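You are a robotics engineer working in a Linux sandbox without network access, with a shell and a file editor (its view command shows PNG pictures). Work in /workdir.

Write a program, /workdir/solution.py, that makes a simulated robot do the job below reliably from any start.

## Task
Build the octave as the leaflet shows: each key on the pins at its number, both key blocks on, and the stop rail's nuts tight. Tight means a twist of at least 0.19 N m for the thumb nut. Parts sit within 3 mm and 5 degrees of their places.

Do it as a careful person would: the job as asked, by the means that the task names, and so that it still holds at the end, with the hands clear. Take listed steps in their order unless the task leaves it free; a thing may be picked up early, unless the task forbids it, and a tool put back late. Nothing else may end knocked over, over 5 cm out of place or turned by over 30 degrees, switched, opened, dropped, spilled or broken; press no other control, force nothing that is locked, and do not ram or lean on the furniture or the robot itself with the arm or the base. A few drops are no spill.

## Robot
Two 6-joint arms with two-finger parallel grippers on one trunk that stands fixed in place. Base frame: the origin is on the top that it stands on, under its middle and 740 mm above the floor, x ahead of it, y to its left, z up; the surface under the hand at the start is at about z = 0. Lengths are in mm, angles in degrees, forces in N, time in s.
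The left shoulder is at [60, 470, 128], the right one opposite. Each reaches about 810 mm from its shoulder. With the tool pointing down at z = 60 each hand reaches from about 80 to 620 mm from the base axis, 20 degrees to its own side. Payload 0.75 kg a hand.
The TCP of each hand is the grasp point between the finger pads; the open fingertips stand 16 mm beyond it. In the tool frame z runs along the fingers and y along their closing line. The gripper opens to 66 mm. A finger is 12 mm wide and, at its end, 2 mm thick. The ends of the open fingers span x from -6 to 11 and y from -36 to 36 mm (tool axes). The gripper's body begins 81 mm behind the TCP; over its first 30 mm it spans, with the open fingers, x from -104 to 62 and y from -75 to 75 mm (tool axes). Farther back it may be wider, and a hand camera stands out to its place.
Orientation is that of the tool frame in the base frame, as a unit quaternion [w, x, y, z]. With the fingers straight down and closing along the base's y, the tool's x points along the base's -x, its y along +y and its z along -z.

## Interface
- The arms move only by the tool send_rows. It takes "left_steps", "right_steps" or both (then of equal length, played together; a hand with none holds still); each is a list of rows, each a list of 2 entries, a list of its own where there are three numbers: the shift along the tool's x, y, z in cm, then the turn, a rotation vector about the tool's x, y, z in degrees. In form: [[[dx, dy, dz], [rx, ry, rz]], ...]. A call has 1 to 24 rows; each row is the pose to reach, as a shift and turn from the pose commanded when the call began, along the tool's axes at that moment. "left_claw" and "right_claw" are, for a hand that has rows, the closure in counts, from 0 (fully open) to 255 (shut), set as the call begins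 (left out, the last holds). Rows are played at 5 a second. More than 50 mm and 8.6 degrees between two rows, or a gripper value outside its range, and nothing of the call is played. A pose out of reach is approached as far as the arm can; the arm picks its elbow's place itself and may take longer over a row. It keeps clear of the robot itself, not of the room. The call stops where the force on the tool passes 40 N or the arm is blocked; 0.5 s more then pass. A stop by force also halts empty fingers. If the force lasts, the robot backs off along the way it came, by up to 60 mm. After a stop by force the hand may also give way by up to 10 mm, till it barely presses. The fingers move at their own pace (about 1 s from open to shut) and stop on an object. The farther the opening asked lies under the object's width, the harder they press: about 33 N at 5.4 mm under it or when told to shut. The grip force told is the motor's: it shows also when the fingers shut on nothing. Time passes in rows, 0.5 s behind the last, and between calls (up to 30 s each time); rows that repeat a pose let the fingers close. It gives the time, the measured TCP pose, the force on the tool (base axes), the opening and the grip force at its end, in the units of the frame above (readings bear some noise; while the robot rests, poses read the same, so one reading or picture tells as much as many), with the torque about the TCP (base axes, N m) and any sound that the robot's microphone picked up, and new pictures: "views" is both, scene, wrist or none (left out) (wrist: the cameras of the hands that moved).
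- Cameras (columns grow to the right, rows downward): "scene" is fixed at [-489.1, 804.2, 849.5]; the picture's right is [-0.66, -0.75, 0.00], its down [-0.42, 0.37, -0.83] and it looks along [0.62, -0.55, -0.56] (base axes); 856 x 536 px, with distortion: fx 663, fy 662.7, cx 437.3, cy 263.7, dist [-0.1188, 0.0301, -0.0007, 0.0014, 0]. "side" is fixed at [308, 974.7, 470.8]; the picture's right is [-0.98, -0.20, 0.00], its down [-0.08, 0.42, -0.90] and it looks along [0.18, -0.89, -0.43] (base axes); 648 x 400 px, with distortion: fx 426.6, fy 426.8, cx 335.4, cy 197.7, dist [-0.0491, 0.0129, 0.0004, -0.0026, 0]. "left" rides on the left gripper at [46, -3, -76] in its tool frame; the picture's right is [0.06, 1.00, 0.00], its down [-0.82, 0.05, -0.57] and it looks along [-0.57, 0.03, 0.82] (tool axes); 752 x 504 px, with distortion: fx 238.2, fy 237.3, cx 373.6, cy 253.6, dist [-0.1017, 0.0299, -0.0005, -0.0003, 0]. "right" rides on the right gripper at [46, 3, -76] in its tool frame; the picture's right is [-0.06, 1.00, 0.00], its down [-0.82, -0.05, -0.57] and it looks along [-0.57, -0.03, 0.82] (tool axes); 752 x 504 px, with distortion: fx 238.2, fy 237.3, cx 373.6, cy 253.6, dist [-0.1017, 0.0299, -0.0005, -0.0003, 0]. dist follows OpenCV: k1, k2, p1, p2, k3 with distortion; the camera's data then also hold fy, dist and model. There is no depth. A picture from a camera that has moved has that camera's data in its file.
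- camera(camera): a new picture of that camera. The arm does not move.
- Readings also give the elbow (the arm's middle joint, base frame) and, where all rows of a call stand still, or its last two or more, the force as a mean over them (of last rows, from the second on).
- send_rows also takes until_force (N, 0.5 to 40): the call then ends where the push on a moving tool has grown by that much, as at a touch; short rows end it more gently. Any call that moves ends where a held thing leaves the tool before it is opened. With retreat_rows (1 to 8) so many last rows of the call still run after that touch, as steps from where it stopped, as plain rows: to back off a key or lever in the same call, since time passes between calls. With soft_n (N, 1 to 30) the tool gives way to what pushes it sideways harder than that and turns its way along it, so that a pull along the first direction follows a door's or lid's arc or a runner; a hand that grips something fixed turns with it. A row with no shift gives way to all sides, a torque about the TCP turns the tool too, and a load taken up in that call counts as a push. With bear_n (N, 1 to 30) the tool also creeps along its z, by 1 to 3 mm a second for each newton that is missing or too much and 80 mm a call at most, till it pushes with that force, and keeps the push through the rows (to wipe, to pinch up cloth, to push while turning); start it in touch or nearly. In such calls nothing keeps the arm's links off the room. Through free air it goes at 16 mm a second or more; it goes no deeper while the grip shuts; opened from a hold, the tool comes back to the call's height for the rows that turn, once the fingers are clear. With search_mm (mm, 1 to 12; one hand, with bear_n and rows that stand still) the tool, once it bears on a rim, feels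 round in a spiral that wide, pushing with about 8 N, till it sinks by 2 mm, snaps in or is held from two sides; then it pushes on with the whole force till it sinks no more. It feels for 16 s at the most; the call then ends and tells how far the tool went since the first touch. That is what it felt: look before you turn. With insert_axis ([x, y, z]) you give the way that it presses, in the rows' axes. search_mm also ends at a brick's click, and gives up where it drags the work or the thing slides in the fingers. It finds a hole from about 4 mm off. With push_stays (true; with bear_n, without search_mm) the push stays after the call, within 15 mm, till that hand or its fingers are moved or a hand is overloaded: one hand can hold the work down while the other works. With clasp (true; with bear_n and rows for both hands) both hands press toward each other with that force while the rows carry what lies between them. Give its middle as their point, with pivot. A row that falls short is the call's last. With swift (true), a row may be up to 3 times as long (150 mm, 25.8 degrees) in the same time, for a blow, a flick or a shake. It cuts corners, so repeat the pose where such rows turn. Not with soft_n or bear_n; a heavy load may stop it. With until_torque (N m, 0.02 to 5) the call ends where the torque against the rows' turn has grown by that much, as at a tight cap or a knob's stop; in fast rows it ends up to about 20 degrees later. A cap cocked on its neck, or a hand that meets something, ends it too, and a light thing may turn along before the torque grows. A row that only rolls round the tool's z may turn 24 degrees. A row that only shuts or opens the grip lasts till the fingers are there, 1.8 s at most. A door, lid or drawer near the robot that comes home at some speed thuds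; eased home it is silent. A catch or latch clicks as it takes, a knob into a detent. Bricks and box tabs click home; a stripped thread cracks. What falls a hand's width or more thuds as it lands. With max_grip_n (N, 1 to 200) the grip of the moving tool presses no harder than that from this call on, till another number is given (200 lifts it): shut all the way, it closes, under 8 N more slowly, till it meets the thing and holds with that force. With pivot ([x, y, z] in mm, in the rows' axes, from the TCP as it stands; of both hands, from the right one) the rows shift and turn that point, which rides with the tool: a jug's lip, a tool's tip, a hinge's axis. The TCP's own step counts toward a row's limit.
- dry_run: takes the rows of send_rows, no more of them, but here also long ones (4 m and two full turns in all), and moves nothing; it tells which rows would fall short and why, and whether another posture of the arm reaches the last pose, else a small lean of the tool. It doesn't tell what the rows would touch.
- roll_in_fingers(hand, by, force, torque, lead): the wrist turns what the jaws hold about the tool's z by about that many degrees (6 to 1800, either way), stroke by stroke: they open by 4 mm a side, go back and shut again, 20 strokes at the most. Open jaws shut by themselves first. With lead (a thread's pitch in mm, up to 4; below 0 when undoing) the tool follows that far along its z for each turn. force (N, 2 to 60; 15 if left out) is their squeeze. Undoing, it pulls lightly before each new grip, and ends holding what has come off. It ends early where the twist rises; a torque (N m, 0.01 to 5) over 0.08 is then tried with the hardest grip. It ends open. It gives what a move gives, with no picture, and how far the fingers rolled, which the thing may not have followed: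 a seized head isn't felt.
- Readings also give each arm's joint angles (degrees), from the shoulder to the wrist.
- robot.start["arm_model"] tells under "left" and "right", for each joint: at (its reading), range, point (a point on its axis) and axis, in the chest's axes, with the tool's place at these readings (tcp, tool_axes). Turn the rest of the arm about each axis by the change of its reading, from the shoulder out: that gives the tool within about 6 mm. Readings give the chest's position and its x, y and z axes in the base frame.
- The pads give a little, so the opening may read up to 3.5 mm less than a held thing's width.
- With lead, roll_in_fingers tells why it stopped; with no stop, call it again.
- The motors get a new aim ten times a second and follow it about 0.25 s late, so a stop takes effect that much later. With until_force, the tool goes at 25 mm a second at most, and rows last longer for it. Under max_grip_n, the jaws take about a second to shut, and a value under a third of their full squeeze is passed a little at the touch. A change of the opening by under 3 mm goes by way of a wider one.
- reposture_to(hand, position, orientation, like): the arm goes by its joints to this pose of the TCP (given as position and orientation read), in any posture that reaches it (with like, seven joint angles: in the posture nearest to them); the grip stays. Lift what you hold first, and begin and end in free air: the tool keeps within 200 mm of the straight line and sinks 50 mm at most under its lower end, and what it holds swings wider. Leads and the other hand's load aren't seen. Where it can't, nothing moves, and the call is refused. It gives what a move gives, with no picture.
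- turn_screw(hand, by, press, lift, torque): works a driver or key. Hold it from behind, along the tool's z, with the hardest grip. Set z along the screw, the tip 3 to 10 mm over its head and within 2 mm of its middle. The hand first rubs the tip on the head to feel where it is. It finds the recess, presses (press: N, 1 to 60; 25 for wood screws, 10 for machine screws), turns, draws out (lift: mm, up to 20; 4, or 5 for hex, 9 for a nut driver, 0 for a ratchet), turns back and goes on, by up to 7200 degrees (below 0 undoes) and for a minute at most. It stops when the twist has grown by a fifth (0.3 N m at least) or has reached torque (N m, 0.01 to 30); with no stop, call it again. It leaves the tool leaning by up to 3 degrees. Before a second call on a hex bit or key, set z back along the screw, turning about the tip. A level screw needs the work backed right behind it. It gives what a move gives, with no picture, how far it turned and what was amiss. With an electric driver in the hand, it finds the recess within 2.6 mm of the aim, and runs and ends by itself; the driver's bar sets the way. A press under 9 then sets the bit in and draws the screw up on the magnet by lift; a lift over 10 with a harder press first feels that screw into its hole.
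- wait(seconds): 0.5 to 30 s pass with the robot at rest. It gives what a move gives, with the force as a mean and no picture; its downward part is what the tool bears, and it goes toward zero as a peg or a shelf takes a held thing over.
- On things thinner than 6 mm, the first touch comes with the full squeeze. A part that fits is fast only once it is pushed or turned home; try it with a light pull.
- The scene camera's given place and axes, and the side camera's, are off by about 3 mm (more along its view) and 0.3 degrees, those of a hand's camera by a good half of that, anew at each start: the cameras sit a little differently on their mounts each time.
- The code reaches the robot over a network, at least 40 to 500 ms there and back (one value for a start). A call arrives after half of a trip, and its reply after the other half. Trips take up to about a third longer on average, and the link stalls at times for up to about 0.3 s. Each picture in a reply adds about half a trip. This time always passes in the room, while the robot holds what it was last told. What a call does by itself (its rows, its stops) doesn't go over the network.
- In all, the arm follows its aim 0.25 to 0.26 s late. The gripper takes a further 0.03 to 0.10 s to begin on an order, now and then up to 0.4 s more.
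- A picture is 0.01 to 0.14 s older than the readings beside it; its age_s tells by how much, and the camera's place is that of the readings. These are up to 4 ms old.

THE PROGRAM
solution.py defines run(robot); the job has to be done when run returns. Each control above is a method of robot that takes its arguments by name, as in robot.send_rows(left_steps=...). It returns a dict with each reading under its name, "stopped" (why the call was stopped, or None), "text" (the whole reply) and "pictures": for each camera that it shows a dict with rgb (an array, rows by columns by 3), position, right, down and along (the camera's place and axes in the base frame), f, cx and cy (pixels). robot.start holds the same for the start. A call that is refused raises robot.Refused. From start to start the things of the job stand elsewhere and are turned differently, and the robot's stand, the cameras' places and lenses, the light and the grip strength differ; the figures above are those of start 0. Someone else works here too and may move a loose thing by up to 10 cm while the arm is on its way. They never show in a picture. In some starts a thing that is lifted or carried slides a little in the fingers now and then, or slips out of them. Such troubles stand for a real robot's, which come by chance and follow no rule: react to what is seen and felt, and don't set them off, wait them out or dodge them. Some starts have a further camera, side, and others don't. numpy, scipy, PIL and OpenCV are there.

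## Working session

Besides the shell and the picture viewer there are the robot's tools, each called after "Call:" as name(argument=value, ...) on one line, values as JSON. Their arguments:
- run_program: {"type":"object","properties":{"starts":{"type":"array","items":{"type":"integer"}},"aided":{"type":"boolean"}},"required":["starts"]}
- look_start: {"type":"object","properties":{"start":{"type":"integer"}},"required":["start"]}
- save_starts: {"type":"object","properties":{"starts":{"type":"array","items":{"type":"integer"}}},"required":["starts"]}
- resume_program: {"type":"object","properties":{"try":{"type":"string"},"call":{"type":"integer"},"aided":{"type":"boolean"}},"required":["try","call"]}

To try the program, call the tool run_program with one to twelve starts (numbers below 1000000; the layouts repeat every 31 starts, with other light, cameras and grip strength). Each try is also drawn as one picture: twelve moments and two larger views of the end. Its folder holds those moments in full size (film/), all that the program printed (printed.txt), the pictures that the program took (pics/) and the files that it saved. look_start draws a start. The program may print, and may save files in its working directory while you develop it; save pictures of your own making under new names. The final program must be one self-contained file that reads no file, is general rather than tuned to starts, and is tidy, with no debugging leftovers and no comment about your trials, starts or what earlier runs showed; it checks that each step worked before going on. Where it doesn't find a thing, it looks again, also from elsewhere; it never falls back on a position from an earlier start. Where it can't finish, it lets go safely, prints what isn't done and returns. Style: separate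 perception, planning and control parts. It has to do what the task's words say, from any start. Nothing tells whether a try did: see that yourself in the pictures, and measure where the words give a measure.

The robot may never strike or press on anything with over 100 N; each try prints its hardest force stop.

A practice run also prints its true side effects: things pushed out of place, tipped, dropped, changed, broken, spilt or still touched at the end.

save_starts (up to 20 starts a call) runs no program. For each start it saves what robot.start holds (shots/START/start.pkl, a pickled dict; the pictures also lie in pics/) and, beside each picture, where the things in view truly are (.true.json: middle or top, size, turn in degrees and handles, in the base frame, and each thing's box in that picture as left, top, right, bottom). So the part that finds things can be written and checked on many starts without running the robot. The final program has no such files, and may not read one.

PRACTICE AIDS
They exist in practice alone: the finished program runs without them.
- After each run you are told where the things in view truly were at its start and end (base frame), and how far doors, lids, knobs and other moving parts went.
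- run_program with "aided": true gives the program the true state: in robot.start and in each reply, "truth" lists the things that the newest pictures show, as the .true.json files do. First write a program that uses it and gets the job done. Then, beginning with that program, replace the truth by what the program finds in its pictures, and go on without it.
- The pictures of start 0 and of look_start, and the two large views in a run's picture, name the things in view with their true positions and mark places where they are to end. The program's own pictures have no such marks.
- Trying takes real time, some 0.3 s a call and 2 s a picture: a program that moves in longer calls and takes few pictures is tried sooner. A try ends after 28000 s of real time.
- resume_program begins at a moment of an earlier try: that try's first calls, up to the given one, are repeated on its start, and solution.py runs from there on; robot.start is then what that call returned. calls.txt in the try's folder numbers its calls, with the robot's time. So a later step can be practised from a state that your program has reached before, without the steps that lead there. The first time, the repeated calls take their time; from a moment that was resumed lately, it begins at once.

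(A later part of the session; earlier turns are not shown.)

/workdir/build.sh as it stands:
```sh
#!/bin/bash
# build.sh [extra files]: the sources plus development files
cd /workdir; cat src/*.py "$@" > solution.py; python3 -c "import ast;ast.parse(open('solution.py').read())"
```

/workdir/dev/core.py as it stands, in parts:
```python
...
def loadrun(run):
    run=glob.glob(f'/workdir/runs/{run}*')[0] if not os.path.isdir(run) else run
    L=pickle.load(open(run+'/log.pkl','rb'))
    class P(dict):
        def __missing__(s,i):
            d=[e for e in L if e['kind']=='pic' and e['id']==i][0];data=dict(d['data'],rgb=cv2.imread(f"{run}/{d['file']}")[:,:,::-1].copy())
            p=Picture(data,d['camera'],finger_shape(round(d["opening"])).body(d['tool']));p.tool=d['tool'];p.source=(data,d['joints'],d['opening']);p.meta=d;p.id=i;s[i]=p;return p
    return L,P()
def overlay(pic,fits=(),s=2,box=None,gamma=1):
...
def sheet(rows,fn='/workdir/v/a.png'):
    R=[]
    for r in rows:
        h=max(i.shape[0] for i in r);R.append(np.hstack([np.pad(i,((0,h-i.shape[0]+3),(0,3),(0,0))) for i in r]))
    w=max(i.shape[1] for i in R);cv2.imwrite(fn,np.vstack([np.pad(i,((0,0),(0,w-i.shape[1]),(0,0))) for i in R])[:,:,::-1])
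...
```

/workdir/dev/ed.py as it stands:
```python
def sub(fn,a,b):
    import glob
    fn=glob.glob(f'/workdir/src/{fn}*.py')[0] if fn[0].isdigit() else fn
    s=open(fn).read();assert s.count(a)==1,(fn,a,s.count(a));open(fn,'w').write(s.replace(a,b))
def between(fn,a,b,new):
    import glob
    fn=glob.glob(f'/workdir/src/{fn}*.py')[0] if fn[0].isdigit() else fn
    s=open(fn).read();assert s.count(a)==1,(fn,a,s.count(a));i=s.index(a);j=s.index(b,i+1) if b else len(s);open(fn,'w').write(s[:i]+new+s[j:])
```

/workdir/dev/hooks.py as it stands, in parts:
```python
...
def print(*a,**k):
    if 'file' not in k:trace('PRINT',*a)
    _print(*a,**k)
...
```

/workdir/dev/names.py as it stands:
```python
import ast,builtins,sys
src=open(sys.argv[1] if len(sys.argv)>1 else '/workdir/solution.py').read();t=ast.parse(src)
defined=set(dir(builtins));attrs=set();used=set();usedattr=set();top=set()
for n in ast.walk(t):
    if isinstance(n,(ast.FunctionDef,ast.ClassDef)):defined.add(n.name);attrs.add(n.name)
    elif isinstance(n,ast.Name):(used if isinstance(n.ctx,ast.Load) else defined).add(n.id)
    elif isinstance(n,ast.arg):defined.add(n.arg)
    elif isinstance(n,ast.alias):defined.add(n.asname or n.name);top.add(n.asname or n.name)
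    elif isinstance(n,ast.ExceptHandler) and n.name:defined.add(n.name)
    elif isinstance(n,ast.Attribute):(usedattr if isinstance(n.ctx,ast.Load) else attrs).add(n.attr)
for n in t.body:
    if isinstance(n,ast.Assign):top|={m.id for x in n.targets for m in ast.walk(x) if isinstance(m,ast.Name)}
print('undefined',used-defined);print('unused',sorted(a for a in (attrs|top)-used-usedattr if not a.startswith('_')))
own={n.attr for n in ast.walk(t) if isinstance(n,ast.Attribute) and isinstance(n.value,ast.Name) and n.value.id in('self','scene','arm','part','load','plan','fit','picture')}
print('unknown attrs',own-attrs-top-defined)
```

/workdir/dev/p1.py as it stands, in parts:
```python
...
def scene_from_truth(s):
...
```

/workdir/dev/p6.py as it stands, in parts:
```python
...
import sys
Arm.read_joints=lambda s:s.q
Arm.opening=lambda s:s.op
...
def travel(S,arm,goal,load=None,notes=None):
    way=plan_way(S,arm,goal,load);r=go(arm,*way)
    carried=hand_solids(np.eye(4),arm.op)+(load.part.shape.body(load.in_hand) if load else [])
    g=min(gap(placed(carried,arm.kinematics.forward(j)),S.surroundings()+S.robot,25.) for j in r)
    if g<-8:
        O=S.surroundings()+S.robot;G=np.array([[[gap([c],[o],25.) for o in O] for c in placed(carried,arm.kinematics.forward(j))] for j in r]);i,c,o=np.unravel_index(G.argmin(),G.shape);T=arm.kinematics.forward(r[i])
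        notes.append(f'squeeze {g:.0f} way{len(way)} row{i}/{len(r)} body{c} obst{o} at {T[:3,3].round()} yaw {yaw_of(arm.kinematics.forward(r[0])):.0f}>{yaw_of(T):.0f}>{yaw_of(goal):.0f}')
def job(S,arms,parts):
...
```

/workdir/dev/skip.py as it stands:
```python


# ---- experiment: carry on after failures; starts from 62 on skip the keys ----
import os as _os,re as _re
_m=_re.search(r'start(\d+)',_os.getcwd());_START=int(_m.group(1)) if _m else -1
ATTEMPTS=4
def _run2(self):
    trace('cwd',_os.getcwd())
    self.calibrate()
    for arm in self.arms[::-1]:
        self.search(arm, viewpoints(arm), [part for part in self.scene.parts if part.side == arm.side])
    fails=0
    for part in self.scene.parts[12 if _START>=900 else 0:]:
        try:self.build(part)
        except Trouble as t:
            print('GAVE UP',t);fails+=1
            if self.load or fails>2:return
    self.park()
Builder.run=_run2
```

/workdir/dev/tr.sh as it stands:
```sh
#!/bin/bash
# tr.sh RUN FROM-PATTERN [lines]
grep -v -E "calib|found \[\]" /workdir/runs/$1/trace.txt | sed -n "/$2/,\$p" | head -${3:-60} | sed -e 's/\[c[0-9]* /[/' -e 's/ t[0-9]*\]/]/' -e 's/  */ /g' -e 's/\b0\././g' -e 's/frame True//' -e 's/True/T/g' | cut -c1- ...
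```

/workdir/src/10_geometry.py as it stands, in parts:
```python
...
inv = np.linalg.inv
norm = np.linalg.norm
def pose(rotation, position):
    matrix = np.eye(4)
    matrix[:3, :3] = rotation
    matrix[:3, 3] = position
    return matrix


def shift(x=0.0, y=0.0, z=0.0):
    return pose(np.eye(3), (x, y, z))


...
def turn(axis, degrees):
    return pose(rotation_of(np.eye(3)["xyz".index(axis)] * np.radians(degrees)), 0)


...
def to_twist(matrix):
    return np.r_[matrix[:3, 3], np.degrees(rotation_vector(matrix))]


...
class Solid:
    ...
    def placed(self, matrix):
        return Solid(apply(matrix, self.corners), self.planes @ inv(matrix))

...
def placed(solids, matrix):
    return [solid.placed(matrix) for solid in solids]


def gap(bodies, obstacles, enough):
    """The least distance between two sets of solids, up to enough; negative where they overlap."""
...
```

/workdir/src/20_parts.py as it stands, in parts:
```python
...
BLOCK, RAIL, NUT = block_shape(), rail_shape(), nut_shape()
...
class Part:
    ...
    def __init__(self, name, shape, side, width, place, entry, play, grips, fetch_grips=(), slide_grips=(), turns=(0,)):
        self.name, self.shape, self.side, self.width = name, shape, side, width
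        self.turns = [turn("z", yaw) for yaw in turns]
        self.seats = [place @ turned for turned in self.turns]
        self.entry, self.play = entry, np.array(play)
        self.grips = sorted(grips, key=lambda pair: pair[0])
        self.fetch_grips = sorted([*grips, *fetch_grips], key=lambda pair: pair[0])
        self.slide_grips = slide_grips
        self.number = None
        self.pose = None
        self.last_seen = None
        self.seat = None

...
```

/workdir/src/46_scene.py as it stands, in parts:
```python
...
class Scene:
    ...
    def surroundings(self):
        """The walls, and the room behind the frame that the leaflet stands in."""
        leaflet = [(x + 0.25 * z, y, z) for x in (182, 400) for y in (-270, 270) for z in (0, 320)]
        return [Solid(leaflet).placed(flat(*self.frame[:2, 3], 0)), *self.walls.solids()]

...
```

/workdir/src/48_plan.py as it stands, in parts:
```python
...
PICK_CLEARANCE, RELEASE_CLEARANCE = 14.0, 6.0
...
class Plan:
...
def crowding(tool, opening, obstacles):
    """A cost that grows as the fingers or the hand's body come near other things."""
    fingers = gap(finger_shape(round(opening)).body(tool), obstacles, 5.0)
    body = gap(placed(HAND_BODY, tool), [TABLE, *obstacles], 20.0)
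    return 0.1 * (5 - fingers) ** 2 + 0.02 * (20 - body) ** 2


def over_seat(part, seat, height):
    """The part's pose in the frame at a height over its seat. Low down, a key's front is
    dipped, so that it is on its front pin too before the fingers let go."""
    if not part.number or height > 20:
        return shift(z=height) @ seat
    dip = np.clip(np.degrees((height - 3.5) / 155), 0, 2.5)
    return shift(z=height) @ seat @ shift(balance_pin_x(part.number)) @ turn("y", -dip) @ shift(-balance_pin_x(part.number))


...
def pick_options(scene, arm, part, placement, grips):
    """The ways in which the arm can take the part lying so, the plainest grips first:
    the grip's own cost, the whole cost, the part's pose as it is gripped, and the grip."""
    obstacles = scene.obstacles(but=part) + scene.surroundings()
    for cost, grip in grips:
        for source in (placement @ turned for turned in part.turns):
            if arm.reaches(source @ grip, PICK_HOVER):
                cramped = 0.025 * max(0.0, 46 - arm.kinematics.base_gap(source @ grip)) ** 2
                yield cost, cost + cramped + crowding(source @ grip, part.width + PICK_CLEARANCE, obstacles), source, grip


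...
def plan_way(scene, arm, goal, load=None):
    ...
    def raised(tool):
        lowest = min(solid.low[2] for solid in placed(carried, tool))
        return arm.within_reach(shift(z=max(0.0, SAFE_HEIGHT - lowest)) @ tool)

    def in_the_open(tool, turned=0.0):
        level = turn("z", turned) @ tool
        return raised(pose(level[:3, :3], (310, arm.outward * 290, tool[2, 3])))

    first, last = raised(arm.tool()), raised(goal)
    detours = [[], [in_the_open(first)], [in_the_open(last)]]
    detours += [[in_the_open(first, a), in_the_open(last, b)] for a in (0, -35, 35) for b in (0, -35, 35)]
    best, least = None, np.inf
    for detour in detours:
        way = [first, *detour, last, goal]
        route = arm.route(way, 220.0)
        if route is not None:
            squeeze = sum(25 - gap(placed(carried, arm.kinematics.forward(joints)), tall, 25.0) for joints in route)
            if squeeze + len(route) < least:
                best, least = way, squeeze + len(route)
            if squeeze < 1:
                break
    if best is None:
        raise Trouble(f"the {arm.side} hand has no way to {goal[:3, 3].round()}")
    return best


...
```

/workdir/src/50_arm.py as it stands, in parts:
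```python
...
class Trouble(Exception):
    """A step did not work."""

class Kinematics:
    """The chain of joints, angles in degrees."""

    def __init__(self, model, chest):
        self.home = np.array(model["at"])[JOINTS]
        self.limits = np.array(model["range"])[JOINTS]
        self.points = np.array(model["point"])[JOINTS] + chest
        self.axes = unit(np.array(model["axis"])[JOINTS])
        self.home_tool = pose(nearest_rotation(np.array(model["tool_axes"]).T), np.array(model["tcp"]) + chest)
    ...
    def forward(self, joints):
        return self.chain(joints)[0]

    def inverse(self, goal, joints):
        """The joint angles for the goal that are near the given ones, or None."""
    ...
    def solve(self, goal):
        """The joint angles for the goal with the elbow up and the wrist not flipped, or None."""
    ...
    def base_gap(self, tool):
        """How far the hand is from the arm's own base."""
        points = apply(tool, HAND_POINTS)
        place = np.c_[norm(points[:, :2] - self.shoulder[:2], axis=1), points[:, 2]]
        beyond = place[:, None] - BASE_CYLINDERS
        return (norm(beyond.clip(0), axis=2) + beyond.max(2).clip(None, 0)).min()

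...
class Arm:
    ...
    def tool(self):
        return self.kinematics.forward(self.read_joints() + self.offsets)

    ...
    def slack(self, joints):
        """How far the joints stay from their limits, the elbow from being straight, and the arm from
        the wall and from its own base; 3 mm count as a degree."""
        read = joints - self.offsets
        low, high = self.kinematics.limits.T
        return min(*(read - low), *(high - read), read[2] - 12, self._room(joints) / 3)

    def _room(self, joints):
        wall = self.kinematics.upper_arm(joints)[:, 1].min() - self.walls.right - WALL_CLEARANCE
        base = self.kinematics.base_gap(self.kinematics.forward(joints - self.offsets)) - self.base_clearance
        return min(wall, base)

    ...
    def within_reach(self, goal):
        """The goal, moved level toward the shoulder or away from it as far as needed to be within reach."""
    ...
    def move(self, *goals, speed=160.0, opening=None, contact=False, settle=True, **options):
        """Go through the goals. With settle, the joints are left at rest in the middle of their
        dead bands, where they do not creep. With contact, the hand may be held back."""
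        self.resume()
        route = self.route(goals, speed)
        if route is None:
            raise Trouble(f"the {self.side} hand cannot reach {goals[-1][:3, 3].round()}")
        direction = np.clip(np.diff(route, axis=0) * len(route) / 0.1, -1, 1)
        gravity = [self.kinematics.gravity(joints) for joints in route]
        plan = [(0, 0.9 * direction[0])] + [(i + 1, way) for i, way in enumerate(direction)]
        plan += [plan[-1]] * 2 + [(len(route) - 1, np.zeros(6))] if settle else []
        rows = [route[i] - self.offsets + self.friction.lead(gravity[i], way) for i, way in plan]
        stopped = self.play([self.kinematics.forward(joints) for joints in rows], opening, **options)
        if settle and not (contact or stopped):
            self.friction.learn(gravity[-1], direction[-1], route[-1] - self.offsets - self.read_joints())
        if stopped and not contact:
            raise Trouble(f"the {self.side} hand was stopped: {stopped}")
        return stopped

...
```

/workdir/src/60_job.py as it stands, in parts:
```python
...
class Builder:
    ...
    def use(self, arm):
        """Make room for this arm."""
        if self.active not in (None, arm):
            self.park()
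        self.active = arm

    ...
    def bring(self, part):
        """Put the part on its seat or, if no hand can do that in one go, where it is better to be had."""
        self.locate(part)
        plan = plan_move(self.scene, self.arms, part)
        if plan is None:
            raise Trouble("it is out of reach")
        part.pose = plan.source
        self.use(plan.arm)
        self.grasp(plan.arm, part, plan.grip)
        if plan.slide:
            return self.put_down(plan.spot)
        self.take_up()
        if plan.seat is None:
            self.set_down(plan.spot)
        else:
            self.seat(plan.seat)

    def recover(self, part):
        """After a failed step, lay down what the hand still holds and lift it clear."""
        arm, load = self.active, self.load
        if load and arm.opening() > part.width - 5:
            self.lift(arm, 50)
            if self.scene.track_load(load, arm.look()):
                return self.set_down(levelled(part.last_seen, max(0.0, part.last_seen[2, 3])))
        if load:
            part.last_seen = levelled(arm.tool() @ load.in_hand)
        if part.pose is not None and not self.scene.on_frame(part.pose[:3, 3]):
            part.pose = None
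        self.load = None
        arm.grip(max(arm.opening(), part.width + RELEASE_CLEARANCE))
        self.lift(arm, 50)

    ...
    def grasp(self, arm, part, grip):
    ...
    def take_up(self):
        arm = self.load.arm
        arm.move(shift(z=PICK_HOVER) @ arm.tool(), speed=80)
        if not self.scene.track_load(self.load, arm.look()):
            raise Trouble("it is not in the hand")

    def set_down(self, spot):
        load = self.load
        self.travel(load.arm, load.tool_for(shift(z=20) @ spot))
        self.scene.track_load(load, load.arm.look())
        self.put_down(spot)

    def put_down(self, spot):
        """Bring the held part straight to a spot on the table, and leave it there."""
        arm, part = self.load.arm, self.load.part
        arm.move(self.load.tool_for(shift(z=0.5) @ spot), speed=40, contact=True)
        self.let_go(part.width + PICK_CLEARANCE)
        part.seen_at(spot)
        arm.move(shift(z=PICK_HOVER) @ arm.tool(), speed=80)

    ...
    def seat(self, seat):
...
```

```bash
cd /workdir/dev; cat > /tmp/t.py <<'EOF'
import sys;sys.path.insert(0,'/workdir/dev')
import p6
from p6 import *
import core
pw=p6.plan_way
def pw2(S,arm,goal,load=None):
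    try:return pw(S,arm,goal,load)
    except Trouble:
        print('from',arm.q.round(),arm.tool()[:3,3].round(),'slack',arm.slack(arm.q),'room',arm._room(arm.q),S.walls.right);j=arm.kinematics.solve(goal);print('to',j.round(),arm.slack(j),goal[:3,2])
        for T,q in((arm.tool(),arm.q),(goal,j)):
            for h in(0,20,40,60,80,100):
                k=arm.kinematics.inverse(shift(z=h)@T,q);w=arm.within_reach(shift(z=h)@T);print(h,None if k is None else (k.round(),round(arm.slack(k),1),round(arm._room(k))),(w[:3,3]-T[:3,3]).round())
        raise
p6.plan_way=pw2
for s in(54,58):
    S,arms=scene_from_truth(s%31);rng=np.random.default_rng(s)
    for a in arms:a.offsets=rng.normal(0,1,6)*(1,.7,.7,3,1.5,3)
    job(S,arms,S.parts[:14])
EOF
python3 /tmp/t.py
```

```text
from [   6.   12.  107.   -2.   57. -183.] [ 440. -442.   60.] slack -0.07706257918022175 room 121.64710241847297 -645
to [  54.   25.   75.   -7.   76. -124.] 44.93857395826127 [ 0.14 -0.   -0.99]
0 (array([   6.,   12.,  107.,   -3.,   61., -190.]), np.float64(-7.7), 121) [0. 0. 0.]
20 (array([   6.,   11.,  106.,   -3.,   64., -190.]), np.float64(-7.9), 120) [ 0.  0. 20.]
40 (array([   6.,    9.,  104.,   -3.,   68., -191.]), np.float64(-8.0), 119) [ 0.  0. 40.]
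60 (array([   6.,    8.,  101.,   -3.,   72., -191.]), np.float64(-8.2), 119) [ 0.  0. 60.]
80 (array([   6.,    7.,   99.,   -2.,   75., -191.]), np.float64(-8.4), 118) [ 0.  0. 80.]
100 (array([   6.,    6.,   96.,   -2.,   79., -191.]), np.float64(-8.5), 118) [  0.   0. 100.]
0 (array([  54.,   25.,   75.,   -7.,   76., -124.]), np.float64(44.9), 218) [0. 0. 0.]
20 (array([  54.,   25.,   72.,   -7.,   79., -124.]), np.float64(45.5), 215) [ 0.  0. 20.]
40 (array([  54.,   24.,   68.,   -7.,   83., -125.]), np.float64(45.9), 214) [ 0.  0. 40.]
60 (array([  54.,   24.,   65.,   -7.,   87., -125.]), np.float64(43.0), 214) [ 0.  0. 60.]
80 (array([  54.,   24.,   60.,   -7.,   91., -125.]), np.float64(39.0), 215) [ 0.  0. 80.]
100 (array([  54.,   25.,   56.,   -7.,   95., -126.]), np.float64(34.8), 217) [  0.   0. 100.]
from [   7.  -28.  148.  -22.   49. -114.] [ 284. -500.   85.] slack 14.370417712938888 room 43.111253138816664 -590
to [ 80.   9.  98. -21.  71. -91.] 35.47406885181897 [ 0.34 -0.02 -0.94]
0 (array([   8.,  -28.,  148.,  -23.,   49., -115.]), np.float64(13.8), 41) [0. 0. 0.]
20 (array([   8.,  -30.,  145.,  -22.,   54., -118.]), np.float64(13.3), 40) [ 0.  0. 20.]
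40 (array([   8.,  -32.,  142.,  -20.,   58., -120.]), np.float64(12.9), 39) [ 0.  0. 40.]
60 (array([   8.,  -33.,  139.,  -20.,   62., -122.]), np.float64(12.6), 38) [ 0.  0. 60.]
80 (array([   8.,  -35.,  136.,  -19.,   66., -123.]), np.float64(12.4), 37) [ 0.  0. 80.]
100 (array([   8.,  -35.,  132.,  -18.,   70., -125.]), np.float64(12.3), 37) [  0.   0. 100.]
0 (array([ 80.,   9.,  98., -21.,  71., -91.]), np.float64(35.5), 106) [0. 0. 0.]
20 (array([ 80.,   8.,  95., -21.,  75., -92.]), np.float64(33.8), 101) [ 0.  0. 20.]
40 (array([ 80.,   7.,  93., -20.,  78., -94.]), np.float64(32.5), 97) [ 0.  0. 40.]
60 (array([ 80.,   7.,  89., -20.,  82., -95.]), np.float64(31.6), 95) [ 0.  0. 60.]
80 (array([ 80.,   6.,  86., -20.,  85., -96.]), np.float64(31.1), 93) [ 0.  0. 80.]
100 (array([ 80.,   6.,  82., -20.,  89., -97.]), np.float64(31.0), 93) [  0.   0. 100.]
```

```bash
cd /workdir; cat > /tmp/e.py <<'EOF'
exec(open('dev/ed.py').read())
sub('48','''    def in_the_open(tool, turned=0.0):
        level = turn("z", turned) @ tool
        return raised(pose(level[:3, :3], (310, arm.outward * 290, tool[2, 3])))
''','''    def in_the_open(tool, turned=0.0, x=310):
        level = turn("z", turned) @ tool
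        return raised(pose(level[:3, :3], (x, arm.outward * 290, tool[2, 3])))
''')
sub('48','''    detours = [[], [in_the_open(first)], [in_the_open(last)]]
''','''    detours = [[]] + [[in_the_open(tool, 0, x)] for x in (310, 410) for tool in (first, last)]
''')
sub('dev/p6.py','Arm.read_joints=lambda s:s.q','Arm.read_joints=lambda s:s.q-s.offsets')
sub('dev/p6.py',"    if g<-8:\n","    if g<-8 and g<min(gap(placed(carried,arm.kinematics.forward(j)),S.surroundings()+S.robot,25.) for j in r[[0,-1]])-8:\n")
EOF
python3 /tmp/e.py; cd dev; (timeout 570 python3 p6.py $(seq 31 46) > /tmp/a.txt 2>&1 &); timeout 570 python3 p6.py $(seq 47 61) > /tmp/b.txt 2>&1; sleep 5; cat /tmp/a.txt /tmp/b.txt
```

```text
43 25s right key block: cost 13
```

```bash
cd /workdir; cat > /tmp/e.py <<'EOF'
exec(open('dev/ed.py').read())
sub('50','''class Kinematics:''','''class OutOfReach(Trouble):
    """The arm does not get to a pose."""


class Kinematics:''')
sub('50','''            raise Trouble(f"the {self.side} hand cannot reach''','''            raise OutOfReach(f"the {self.side} hand cannot reach''')
sub('50','''        if stopped and not contact:
            raise Trouble(f"the {self.side} hand was stopped: {stopped}")''','''        if stopped and ("out of reach" in stopped or "robot's body" in stopped):
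            raise OutOfReach(stopped)
        if stopped and not contact:
            raise Trouble(f"the {self.side} hand was stopped: {stopped}")''')
sub('48','''        raise Trouble(f"the {arm.side} hand has no way''','''        raise OutOfReach(f"the {arm.side} hand has no way''')
sub('48','''                cramped = 0.025 * max(0.0, 46 - arm.kinematics.base_gap(source @ grip)) ** 2
                yield cost, cost + cramped + crowding(source @ grip, part.width + PICK_CLEARANCE, obstacles), source, grip
''','''                extra = crowding(source @ grip, part.width + PICK_CLEARANCE, obstacles) + awkwardness(arm, part, source @ grip)
                yield cost, cost + extra, source, grip
''')
sub('48','''def over_seat(''','''def awkwardness(arm, part, tool):
    """A cost for a hand that is close to the arm's base, or turned as in a grip that got nowhere."""
    angles = [norm(to_twist(inv(tool) @ other)[3:]) for other in part.failed_grips]
    return 0.025 * max(0.0, 46 - arm.kinematics.base_gap(tool)) ** 2 + sum(5 * np.exp(-(angle / 25) ** 2) for angle in angles)


def over_seat(''')
sub('20','''        self.slide_grips = slide_grips
''','''        self.slide_grips = slide_grips
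        self.failed_grips = []
''')
between('60','''        part.pose = plan.source
''','''    def recover''','''        try:
            self.carry_out(plan, part)
        except OutOfReach:
            part.failed_grips.append(plan.source @ plan.grip)
            raise

    def carry_out(self, plan, part):
        part.pose = plan.source
        self.use(plan.arm)
        self.grasp(plan.arm, part, plan.grip)
        if plan.slide:
            return self.put_down(plan.spot)
        self.take_up()
        if plan.seat is None:
            self.set_down(plan.spot)
        else:
            self.seat(plan.seat)

''')
EOF
python3 /tmp/e.py; ./build.sh dev/hooks.py dev/skip.py; python3 dev/names.py
```

```text
undefined set()
unused []
unknown attrs set()
```

Call:
run_program(starts=[53,74,32,37,41,31], aided=true)

```text
start 53: the program ran to its end; ended at 1520 s after 723 calls; force stops 0; side effects: none; picture: runs/017_start53/film.png
truly, at the start (base frame, mm): octave frame middle [400.0, -52.0, 41.0], turned -88.0 degrees; loose natural key middle [407.0, 134.0, 19.0], turned -88.0 degrees; loose sharp key middle [417.0, 174.0, 19.0], turned -90.0 degrees; loose natural key middle [395.0, 214.0, 19.0], turned -89.0 degrees; loose sharp key middle [414.0, 260.0, 19.0], turned -90.0 degrees; loose natural key middle [391.0, 298.0, 19.0], turned -90.0 degrees; loose natural key middle [388.0, 351.0, 19.0], turned -90.0 degrees; loose sharp key middle [414.0, -213.0, 19.0], turned -90.0 degrees; loose natural key middle [405.0, -254.0, 19.0], turned -91.0 degrees; loose sharp key middle [412.0, -299.0, 19.0], turned -90.0 degrees; loose natural key middle [428.0, -340.0, 19.0], turned -88.0 degrees; loose sharp key middle [410.0, -385.0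, 19.0], turned -90.0 degrees; loose natural key middle [426.0, -426.0, 19.0], turned -93.0 degrees; key block middle [197.0, 499.0, 24.0], turned 10.0 degrees; key block middle [290.0, -535.0, 24.0], turned 166.0 degrees; key stop rail middle [665.0, 440.0, 6.0], turned -139.0 degrees
truly, at the end (base frame, mm): octave frame middle [399.0, -58.0, 41.0], turned -88.0 degrees; loose natural key middle [388.0, -58.0, 50.0], turned -88.0 degrees; loose sharp key middle [411.0, 4.0, 50.0], turned -88.0 degrees; loose natural key middle [386.0, -11.0, 50.0], turned -88.0 degrees; loose sharp key middle [412.0, -24.0, 50.0], turned -88.0 degrees; loose natural key middle [386.0, 13.0, 50.0], turned -88.0 degrees; loose natural key middle [387.0, -34.0, 50.0], turned -88.0 degrees; loose sharp key middle [414.0, -92.0, 50.0], turned -88.0 degrees; loose natural key middle [390.0, -128.0, 50.0], turned -88.0 degrees; loose sharp key middle [414.0, -65.0, 50.0], turned -88.0 degrees; loose natural key middle [389.0, -105.0, 50.0], turned -88.0 degrees; loose sharp key middle [415.0, -119.0, 50.0], turned -88.0 degrees; loose natural key middle [388.0, -81.0, 50.0], turned -88.0 degrees; key block middle [292.0, 43.0, 42.0], turned -88.0 degrees; key block middle [298.0, -165.0, 42.0], turned -88.0 degrees; key stop rail middle [674.0, 433.0, 6.0], turned -140.0 degrees
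stop rail: it could not be aligned with its pins
stop rail: it could not be aligned with its pins
stop rail: the frame is not in sight
stop rail: the frame is not in sight
GAVE UP stop rail could not be put on

start 74: the program ran to its end; ended at 1291 s after 589 calls; force stops 0; side effects: none; picture: runs/017_start74/film.png
truly, at the start (base frame, mm): octave frame middle [350.0, 8.0, 41.0], turned -90.0 degrees; loose natural key middle [282.0, 167.0, 19.0], turned -89.0 degrees; loose sharp key middle [347.0, 218.0, 19.0], turned -89.0 degrees; loose natural key middle [338.0, 261.0, 19.0], turned -91.0 degrees; loose sharp key middle [390.0, 304.0, 19.0], turned -88.0 degrees; loose natural key middle [346.0, 356.0, 19.0], turned -91.0 degrees; loose natural key middle [338.0, 401.0, 19.0], turned -90.0 degrees; loose sharp key middle [350.0, -155.0, 19.0], turned -92.0 degrees; loose natural key middle [289.0, -208.0, 19.0], turned -90.0 degrees; loose sharp key middle [362.0, -249.0, 19.0], turned -90.0 degrees; loose natural key middle [340.0, -290.0, 19.0], turned -90.0 degrees; loose sharp key middle [360.0, -335.0, 19.0], turned -90.0 degrees; loose natural key middle [376.0, -386.0, 19.0], turned -93.0 degrees; key block middle [356.0, 540.0, 24.0], turned -72.0 degrees; key block middle [82.0, -342.0, 24.0], turned 87.0 degrees; key stop rail middle [468.0, 448.0, 6.0], turned 1.0 degrees
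truly, at the end (base frame, mm): octave frame middle [348.0, 8.0, 41.0], turned -90.0 degrees; loose natural key middle [338.0, 8.0, 50.0], turned -90.0 degrees; loose sharp key middle [363.0, 69.0, 50.0], turned -90.0 degrees; loose natural key middle [337.0, 55.0, 50.0], turned -90.0 degrees; loose sharp key middle [363.0, 41.0, 50.0], turned -90.0 degrees; loose natural key middle [337.0, 79.0, 50.0], turned -90.0 degrees; loose natural key middle [337.0, 31.0, 50.0], turned -90.0 degrees; loose sharp key middle [363.0, -27.0, 50.0], turned -90.0 degrees; loose natural key middle [338.0, -63.0, 50.0], turned -90.0 degrees; loose sharp key middle [363.0, -1.0, 50.0], turned -90.0 degrees; loose natural key middle [337.0, -39.0, 50.0], turned -90.0 degrees; loose sharp key middle [363.0, -54.0, 50.0], turned -90.0 degrees; loose natural key middle [337.0, -16.0, 50.0], turned -90.0 degrees; key block middle [244.0, 111.0, 42.0], turned -90.0 degrees; key block middle [245.0, -97.0, 42.0], turned -90.0 degrees; key stop rail middle [331.0, 8.0, 64.0], turned 90.0 degrees
left key block: it is not where it was seen

start 32: the program ran to its end; ended at 1310 s after 593 calls; force stops 0; side effects: none; picture: runs/017_start32/film.png
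truly, at the start (base frame, mm): octave frame middle [394.0, -31.0, 41.0], turned -89.0 degrees; loose natural key middle [385.0, 126.0, 19.0], turned -90.0 degrees; loose sharp key middle [394.0, 176.0, 19.0], turned -88.0 degrees; loose natural key middle [385.0, 217.0, 19.0], turned -90.0 degrees; loose sharp key middle [434.0, 260.0, 19.0], turned -92.0 degrees; loose natural key middle [385.0, 305.0, 19.0], turned -89.0 degrees; loose natural key middle [388.0, 351.0, 19.0], turned -90.0 degrees; loose sharp key middle [404.0, -197.0, 19.0], turned -87.0 degrees; loose natural key middle [391.0, -251.0, 19.0], turned -90.0 degrees; loose sharp key middle [468.0, -296.0, 19.0], turned -90.0 degrees; loose natural key middle [406.0, -342.0, 19.0], turned -92.0 degrees; loose sharp key middle [412.0, -397.0, 19.0], turned -91.0 degrees; loose natural key middle [386.0, -437.0, 19.0], turned -89.0 degrees; key block middle [299.0, 452.0, 24.0], turned 42.0 degrees; key block middle [300.0, -568.0, 24.0], turned 60.0 degrees; key stop rail middle [435.0, 537.0, 6.0], turned 87.0 degrees
truly, at the end (base frame, mm): octave frame middle [393.0, -30.0, 41.0], turned -89.0 degrees; loose natural key middle [382.0, -30.0, 50.0], turned -89.0 degrees; loose sharp key middle [407.0, 31.0, 50.0], turned -89.0 degrees; loose natural key middle [381.0, 17.0, 50.0], turned -89.0 degrees; loose sharp key middle [408.0, 3.0, 50.0], turned -89.0 degrees; loose natural key middle [381.0, 40.0, 50.0], turned -89.0 degrees; loose natural key middle [382.0, -7.0, 50.0], turned -89.0 degrees; loose sharp key middle [409.0, -65.0, 50.0], turned -89.0 degrees; loose natural key middle [384.0, -101.0, 50.0], turned -89.0 degrees; loose sharp key middle [408.0, -38.0, 50.0], turned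 -89.0 degrees; loose natural key middle [383.0, -78.0, 50.0], turned -89.0 degrees; loose sharp key middle [409.0, -92.0, 50.0], turned -89.0 degrees; loose natural key middle [383.0, -54.0, 50.0], turned -89.0 degrees; key block middle [287.0, 72.0, 42.0], turned -89.0 degrees; key block middle [292.0, -136.0, 42.0], turned -89.0 degrees; key stop rail middle [376.0, -31.0, 64.0], turned 91.0 degrees

start 37: the program ran to its end; ended at 1555 s after 731 calls; force stops 0; side effects: none; picture: runs/017_start37/film.png
truly, at the start (base frame, mm): octave frame middle [356.0, -47.0, 41.0], turned -84.0 degrees; loose natural key middle [385.0, 126.0, 19.0], turned -90.0 degrees; loose sharp key middle [417.0, 174.0, 19.0], turned -90.0 degrees; loose natural key middle [385.0, 217.0, 19.0], turned -90.0 degrees; loose sharp key middle [375.0, 253.0, 19.0], turned -89.0 degrees; loose natural key middle [331.0, 299.0, 19.0], turned -92.0 degrees; loose natural key middle [399.0, 349.0, 19.0], turned -90.0 degrees; loose sharp key middle [414.0, -213.0, 19.0], turned -90.0 degrees; loose natural key middle [394.0, -252.0, 19.0], turned -89.0 degrees; loose sharp key middle [479.0, -292.0, 19.0], turned -92.0 degrees; loose natural key middle [403.0, -345.0, 19.0], turned -88.0 degrees; loose sharp key middle [390.0, -388.0, 19.0], turned -89.0 degrees; loose natural key middle [392.0, -427.0, 19.0], turned -91.0 degrees; key block middle [432.0, 422.0, 24.0], turned 98.0 degrees; key block middle [330.0, -532.0, 24.0], turned 43.0 degrees; key stop rail middle [658.0, 426.0, 6.0], turned 109.0 degrees
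truly, at the end (base frame, mm): octave frame middle [354.0, -48.0, 41.0], turned -84.0 degrees; loose natural key middle [343.0, -49.0, 50.0], turned -84.0 degrees; loose sharp key middle [363.0, 15.0, 50.0], turned -84.0 degrees; loose natural key middle [338.0, -2.0, 50.0], turned -84.0 degrees; loose sharp key middle [365.0, -13.0, 50.0], turned -84.0 degrees; loose natural key middle [337.0, 22.0, 50.0], turned -84.0 degrees; loose natural key middle [341.0, -25.0, 50.0], turned -85.0 degrees; loose sharp key middle [372.0, -81.0, 50.0], turned -84.0 degrees; loose natural key middle [350.0, -119.0, 50.0], turned -84.0 degrees; loose sharp key middle [370.0, -54.0, 50.0], turned -84.0 degrees; loose natural key middle [347.0, -95.0, 50.0], turned -84.0 degrees; loose sharp key middle [375.0, -108.0, 50.0], turned -84.0 degrees; loose natural key middle [346.0, -72.0, 50.0], turned -84.0 degrees; key block middle [241.0, 46.0, 42.0], turned -84.0 degrees; key block middle [261.0, -161.0, 42.0], turned -85.0 degrees; key stop rail middle [336.0, -49.0, 64.0], turned 96.0 degrees
stop rail: it does not go onto its pins
right thumb nut: it is not where it was seen

start 41: the program ran to its end; ended at 1540 s after 707 calls; force stops 0; side effects: none; picture: runs/017_start41/film.png
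truly, at the start (base frame, mm): octave frame middle [389.0, -32.0, 41.0], turned -89.0 degrees; loose natural key middle [385.0, 126.0, 19.0], turned -90.0 degrees; loose sharp key middle [416.0, 166.0, 19.0], turned -93.0 degrees; loose natural key middle [340.0, 213.0, 19.0], turned -88.0 degrees; loose sharp key middle [414.0, 260.0, 19.0], turned -90.0 degrees; loose natural key middle [391.0, 298.0, 19.0], turned -90.0 degrees; loose natural key middle [370.0, 352.0, 19.0], turned -87.0 degrees; loose sharp key middle [412.0, -212.0, 19.0], turned -86.0 degrees; loose natural key middle [381.0, -255.0, 19.0], turned -90.0 degrees; loose sharp key middle [412.0, -299.0, 19.0], turned -90.0 degrees; loose natural key middle [430.0, -341.0, 19.0], turned -91.0 degrees; loose sharp key middle [426.0, -401.0, 19.0], turned -90.0 degrees; loose natural key middle [454.0, -435.0, 19.0], turned -90.0 degrees; key block middle [286.0, 468.0, 24.0], turned -25.0 degrees; key block middle [210.0, -527.0, 24.0], turned 144.0 degrees; key stop rail middle [614.0, 333.0, 6.0], turned 88.0 degrees
truly, at the end (base frame, mm): octave frame middle [386.0, -30.0, 41.0], turned -88.0 degrees; loose natural key middle [375.0, -30.0, 50.0], turned -88.0 degrees; loose sharp key middle [399.0, 31.0, 50.0], turned -88.0 degrees; loose natural key middle [374.0, 16.0, 50.0], turned -88.0 degrees; loose sharp key middle [400.0, 3.0, 50.0], turned -88.0 degrees; loose natural key middle [373.0, 40.0, 50.0], turned -88.0 degrees; loose natural key middle [375.0, -7.0, 50.0], turned -89.0 degrees; loose sharp key middle [402.0, -65.0, 50.0], turned -88.0 degrees; loose natural key middle [377.0, -101.0, 50.0], turned -88.0 degrees; loose sharp key middle [401.0, -38.0, 50.0], turned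 -88.0 degrees; loose natural key middle [377.0, -78.0, 50.0], turned -88.0 degrees; loose sharp key middle [403.0, -92.0, 50.0], turned -88.0 degrees; loose natural key middle [376.0, -54.0, 50.0], turned -88.0 degrees; key block middle [280.0, 70.0, 42.0], turned -88.0 degrees; key block middle [286.0, -137.0, 42.0], turned -88.0 degrees; key stop rail middle [368.0, -30.0, 64.0], turned 92.0 degrees
key 12: it is not where it was seen

start 31: the program ran to its end; ended at 1245 s after 559 calls; force stops 0; side effects: none; picture: runs/017_start31/film.png
truly, at the start (base frame, mm): octave frame middle [377.0, -60.0, 41.0], turned -90.0 degrees; loose natural key middle [324.0, 114.0, 19.0], turned -89.0 degrees; loose sharp key middle [398.0, 168.0, 19.0], turned -91.0 degrees; loose natural key middle [356.0, 214.0, 19.0], turned -91.0 degrees; loose sharp key middle [422.0, 260.0, 19.0], turned -92.0 degrees; loose natural key middle [391.0, 298.0, 19.0], turned -90.0 degrees; loose natural key middle [548.0, 361.0, 19.0], turned -94.0 degrees; loose sharp key middle [414.0, -213.0, 19.0], turned -90.0 degrees; loose natural key middle [384.0, -249.0, 19.0], turned -90.0 degrees; loose sharp key middle [434.0, -290.0, 19.0], turned -88.0 degrees; loose natural key middle [312.0, -337.0, 19.0], turned -91.0 degrees; loose sharp key middle [440.0, -386.0, 19.0], turned -86.0 degrees; loose natural key middle [387.0, -430.0, 19.0], turned -90.0 degrees; key block middle [322.0, 465.0, 24.0], turned 9.0 degrees; key block middle [227.0, -525.0, 24.0], turned 36.0 degrees; key stop rail middle [568.0, 479.0, 6.0], turned -20.0 degrees
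truly, at the end (base frame, mm): octave frame middle [377.0, -59.0, 41.0], turned -89.0 degrees; loose natural key middle [366.0, -59.0, 50.0], turned -89.0 degrees; loose sharp key middle [391.0, 2.0, 50.0], turned -89.0 degrees; loose natural key middle [365.0, -12.0, 50.0], turned -89.0 degrees; loose sharp key middle [391.0, -26.0, 50.0], turned -89.0 degrees; loose natural key middle [364.0, 11.0, 50.0], turned -89.0 degrees; loose natural key middle [365.0, -36.0, 50.0], turned -89.0 degrees; loose sharp key middle [392.0, -94.0, 50.0], turned -89.0 degrees; loose natural key middle [367.0, -130.0, 50.0], turned -89.0 degrees; loose sharp key middle [392.0, -67.0, 50.0], turned -89.0 degrees; loose natural key middle [366.0, -106.0, 50.0], turned -89.0 degrees; loose sharp key middle [392.0, -121.0, 50.0], turned -89.0 degrees; loose natural key middle [366.0, -83.0, 50.0], turned -89.0 degrees; key block middle [272.0, 43.0, 42.0], turned -89.0 degrees; key block middle [275.0, -164.0, 42.0], turned -89.0 degrees; key stop rail middle [359.0, -60.0, 64.0], turned -89.0 degrees
right thumb nut: the right hand has no way to [ 264. -246.   40.]
right thumb nut: the right hand has no way to [ 264. -246.   38.]
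right thumb nut: the right hand has no way to [ 265. -245.   39.]
right thumb nut: the right hand has no way to [ 264. -246.   38.]
GAVE UP right thumb nut could not be put on
```

```bash
cd /workdir; dev/tr.sh 017_start53 "===== stop rail" 60 170; echo; dev/tr.sh 017_start31 "===== right thumb" 14 170; python3 dev/lw.py 017
```

```text
[p154] ===== stop rail [661.5, 440.0, -.0, 41.0]
[p154] plan ('left', 2.6, 'x-55 z4.5 cam180 zdir[-.5 . -.87]', None)
[p155] track T 162/.83 [661.3, 438.7, -.1, -139.1]
[p156] load T 118/.87 slid [ .97 -.37 1.45 .03 -.06 -.46] 12.8
[p157] load T 118/.81 slid [ .55 .29 -.36 .17 .42 .25] 12.8
[p157] rel [ 2.03 1.09 36.99 .1 .4 .32]  918/.89 moved [-.33 .13 .03] F [-2.9, 3.2, -3.6]
[p158] load T 118/.81 slid [ .04 -.01 .86 .19 -.46 .02] 12.8
[p158] rel [ .03 -.2 31.96 .2 -.32 -.01]  895/.89 moved [ .33 .31 -.2 ] F [1.8, -4.6, .7]
[p159] load T 110/.73 slid [-.34 .26 .14 .07 -.33 .21] 12.8
[p159] rel [ .38 -.35 15.58 .23 -.71 -.04]  984/.86 moved [-.4 -.09 .05] F [-7.9, 10.7, -4.7]
[p159] lowered 15.5 T wobbled
[p160] load T 110/.73 slid [ 1.39 -.58 2.59 .23 -.55 -.24] 12.8
[p160] rel [ 1.58 -1.02 9.59 .12 -.48 -.29]  1003/.83 moved [ .12 -.06 .09] F [4.9, -5.1, 4.6]
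[p160] lowered 4.0 False 
[p161] load T 110/.73 slid [-.95 .74 1.24 -.09 -1.42 .34] 12.8
[p161] rel [ .68 -.11 25.8 -.03 -1.86 .17]  918/.88 moved [-.15 -.17 -.08] F [9.0, -12.1, 3.4]
[p162] load T 110/.73 slid [ .24 .23 1.95 -.15 -1.02 .18] 12.8
[p162] rel [ 1.11 -.69 29.9 -.16 -.92 .46]  912/.87 moved [.28 .07 .04] F [2.3, -3.1, -.7]
[p163] load T 110/.73 slid [ .38 .32 1.24 -.03 -1.13 .32] 12.8
[p163] rel [ 1.34 -1.05 28.04 -.23 -1.17 .73]  928/.88 moved [-.16 -.11 -.05] F [8.5, -10.3, 2.2]
[p164] load T 110/.73 slid [ .55 .21 .98 -.06 -.59 .24] 12.8
[p164] rel [ 1.81 -.93 28.49 .06 -.81 .68]  923/.89 moved [-.08 -.06 .07] F [7.6, -6.8, 1.0]
[p165] load T 110/.73 slid [ .13 .26 1.62 -.14 -1.39 .29] 12.8
[p165] rel [ 1.69 -1.11 29.02 -.11 -1.73 .79]  925/.88 moved [-.38 .2 -.01] F [-4.4, 6.5, -2.1]
[p166] load T 110/.73 slid [ .1 .09 .41 -.22 -.98 .16] 12.8
[p166] rel [ 1.65 -1.21 28.24 -.08 -1.2 .78]  919/.87 moved [ .18 -.09 .12] F [.0, 3.0, -.3]
[p167] load T 110/.73 slid [ .01 .17 .94 -.11 -1.23 .22] 12.8
[p167] rel [ 1.46 -1.73 27.85 .24 -1.33 1. ]  924/.86 moved [ .08 -.1 -.12] F [5.4, -3.2, 2.5]
[p168] load T 110/.73 slid [ .39 .33 1.1 -.28 -1.11 .44] 12.8
[p168] rel [ 1.69 -1.65 27.84 .12 -1.22 .94]  915/.83 moved [ .09 -.02 -. ] F [5.2, -1.5, 1.9]
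[p169] load T 110/.73 slid [ .81 -.17 -.67 -.09 .22 -.03] 12.8
[p169] rel [ 2.48 -.8 26.57 .11 .17 .3 ]  879/.81 moved [-.03 -.01 .05] F [-2.9, 7.7, -2.5]
[p170] load T 110/.73 slid [-.32 -.08 -1.52 -.06 .57 -.23] 12.8
[p170] rel [ 2.07 -.31 23.77 .33 .23 .09]  889/.81 moved [ .09 .13 -.04] F [4.2, -2.0, 2.3]
[p170] PRINT stop rail: it could not be aligned with its pins
[p171] load T 110/.73 slid [-1.06 -.65 -3.3 . 1.23 -.61] 12.8
[p172] load T 110/.73 slid [ .22 -.43 .43 -.13 -.47 -.42] 12.8
[p172] plan ('left', 2.6, 'x-55 z4.5 cam180 zdir[-.5 . -.87]', None)
[p173] track T 162/.82 [662.5, 436.8, .4, -139.7]
[p174] load T 117/.87 slid [ 1.3 -.26 1.25 -.2 . -.65] 12.8
[p175] load T 117/.87 slid [-.11 .18 -.92 -.11 .14 .19] 12.8
[p175] rel [-1.68 2.38 36.12 -.29 .48 -.25]  922/.89 moved [-.07 -.47 -.01] F [-2.1, 2.6, -2.9]
[p176] load T 117/.87 slid [ .13 . -.13 -.09 .17 -.01] 12.8
[p176] rel [-1.44 2.41 26.12 .06 .16 -.5 ]  958/.89 moved [ .29 .67 -.03] F [-1.2, 1.4, -1.1]
[p177] load T 117/.87 slid [-.39 -.06 1.02 -.02 -.84 -.05] 12.8
[p177] rel [-1.46 .41 30.94 -.16 -.73 -.39]  906/.89 moved [-.23 -.13 .07] F [-5.7, 8.2, -2.1]
[p178] load T 117/.87 slid [-.15 -.11 1.9 .31 -1.31 -.12] 12.8
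[p178] rel [-2. .01 26.01 .05 -1.24 -.24]  905/.88 moved [ .12 .04 -.07] F [12.2, -18.6, 5.8]
[p179] load T 117/.87 slid [ .25 .15 .24 .2 -.1 .09] 12.8
[p179] rel [-1.1 -.06 28.46 .04 .24 -.24]  894/.87 moved [-.15 .2 .15] F [-1.4, 2.6, -2.1]
[p180] load T 117/.87 slid [ .67 .06 -1.56 .04 .96 .03] 12.8
[p180] rel [-.15 .96 24.31 -.13 .94 .44]  952/.88 moved [ .3 -.45 -.13] F [10.1, -12.4, 3.1]
[p181] load T 117/.87 slid [-.13 .02 -.02 . -.1 -. ] 12.8
[p181] rel [-.05 1. 25.88 .1 -.4 .03]  970/.89 moved [-.07 .16 -.02] F [-4.5, 6.9, -3.5]
[p182] load T 117/.87 slid [ .23 .08 3.87 .05 -1.9 .06] 12.8
[p182] rel [ .18 -.44 28.63 .07 -1.97 -.15]  915/.89 moved [-.01 .21 .09] F [9.9, -13.7, 1.9]
[p183] load T 117/.87 slid [-.14 -.2 -.96 -.02 .32 -.08] 12.8
[p183] rel [ .39 .12 27.93 -.2 .09 -.2 ]  895/.88 moved [-.19 . -.06] F [3.0, -4.3, 1.2]
[p184] load T 117/.87 slid [-.14 .13 2.02 -.11 -1.5 .04] 12.8
[p184] rel [ .65 .94 17.45 -.13 -1.67 -.03]  1007/.84 moved [-.12 -.39 .05] F [5.8, -6.6, .3]

[p162] ===== right thumb nut [435.1, -551.3, 2.0, -.0]
[p162] plan ('right', 5.5, 'x-2 z6.2 cam180 zdir[-.5 . -.87]', [270.0, -240.0, .0, -135.0])
[p163] track T 60/1.00 [435.7, -550.6, 2.5, 90.0]
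[p164] load T 60/1.00 slid [-.15 .06 -.6 -. -. . ] 23.7
[p164] PRINT right thumb nut: the right hand has no way to [ 264. -246. 40.]
[p165] load T 50/.92 slid [-.07 .05 -.69 -. . . ] 23.7
[p166] load T 50/.92 slid [-.22 -.04 -1.27 . -.03 -. ] 23.7
[p166] plan ('right', 10.3, 'x-2 z6.2 cam180 zdir[-.5 . -.87]', [270.0, -240.0, .0, -135.0])
[p167] track T 60/1.00 [435.5, -549.9, 2.6, 90.0]
[p168] load T 60/1.00 slid [ .01 .06 -.38 . -.01 . ] 23.7
[p168] PRINT right thumb nut: the right hand has no way to [ 264. -246. 38.]
[p169] load T 50/.90 slid [-.05 .07 -.27 -. -.01 . ] 23.7
[p170] load T 50/.90 slid [ .02 -.08 .1 . -.01 -. ] 23.7
[p170] plan ('right', 15.0, 'x-2 z6.2 cam180 zdir[-.5 . -.87]', [270.0, -240.0, .0, -135.0])
key first 65 / 72 looks 4.6 wobbles 8 / 10 in: mean [-0.08 -0.04 -0.01] sd [0.35 0.28 0.14]
key block first 11 / 12 looks 5.5 wobbles 1 / 1 in: mean [-0.5  -0.12  0.04] sd [0.86 0.56 0.18]
stop rail first 5 / 8 looks 5.8 wobbles 7 / 13 in: mean [ 0.46 -0.22 -0.  ] sd [1.35 0.68 0.06]
thumb nut first 11 / 11 looks 4.0 wobbles 11 / 11 in: mean [ 0.8   0.07 -0.04] sd [0.26 0.26 0.19]
```

```bash
cd /workdir/dev; cat > /tmp/t.py <<'EOF'
exec(open('/workdir/dev/core.py').read())
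L,P=loadrun('017_start53')
ims=[]
for i in (158,160,162,168):
    p=P[i];st=P[i+1].meta['state'];T=p.tool@st['load'][2]
    ims.append(overlay(p,[(RAIL,T)],2,(200,40,560,440)))
    print(i,p.source[1].round(),p.tool[:3,3].round())
sheet([ims[:2],ims[2:]])
EOF
python3 /tmp/t.py
```

```text
158 [ 56.  49.  41.  17.  64. 143.] [381. -99. 109.]
160 [ 56.  48.  47.  18.  58. 140.] [380. -98.  85.]
162 [ 55.  46.  48.  19.  57. 140.] [381. -97. 103.]
168 [ 54.  43.  56.  28.  49. 131.] [383. -97. 100.]
```

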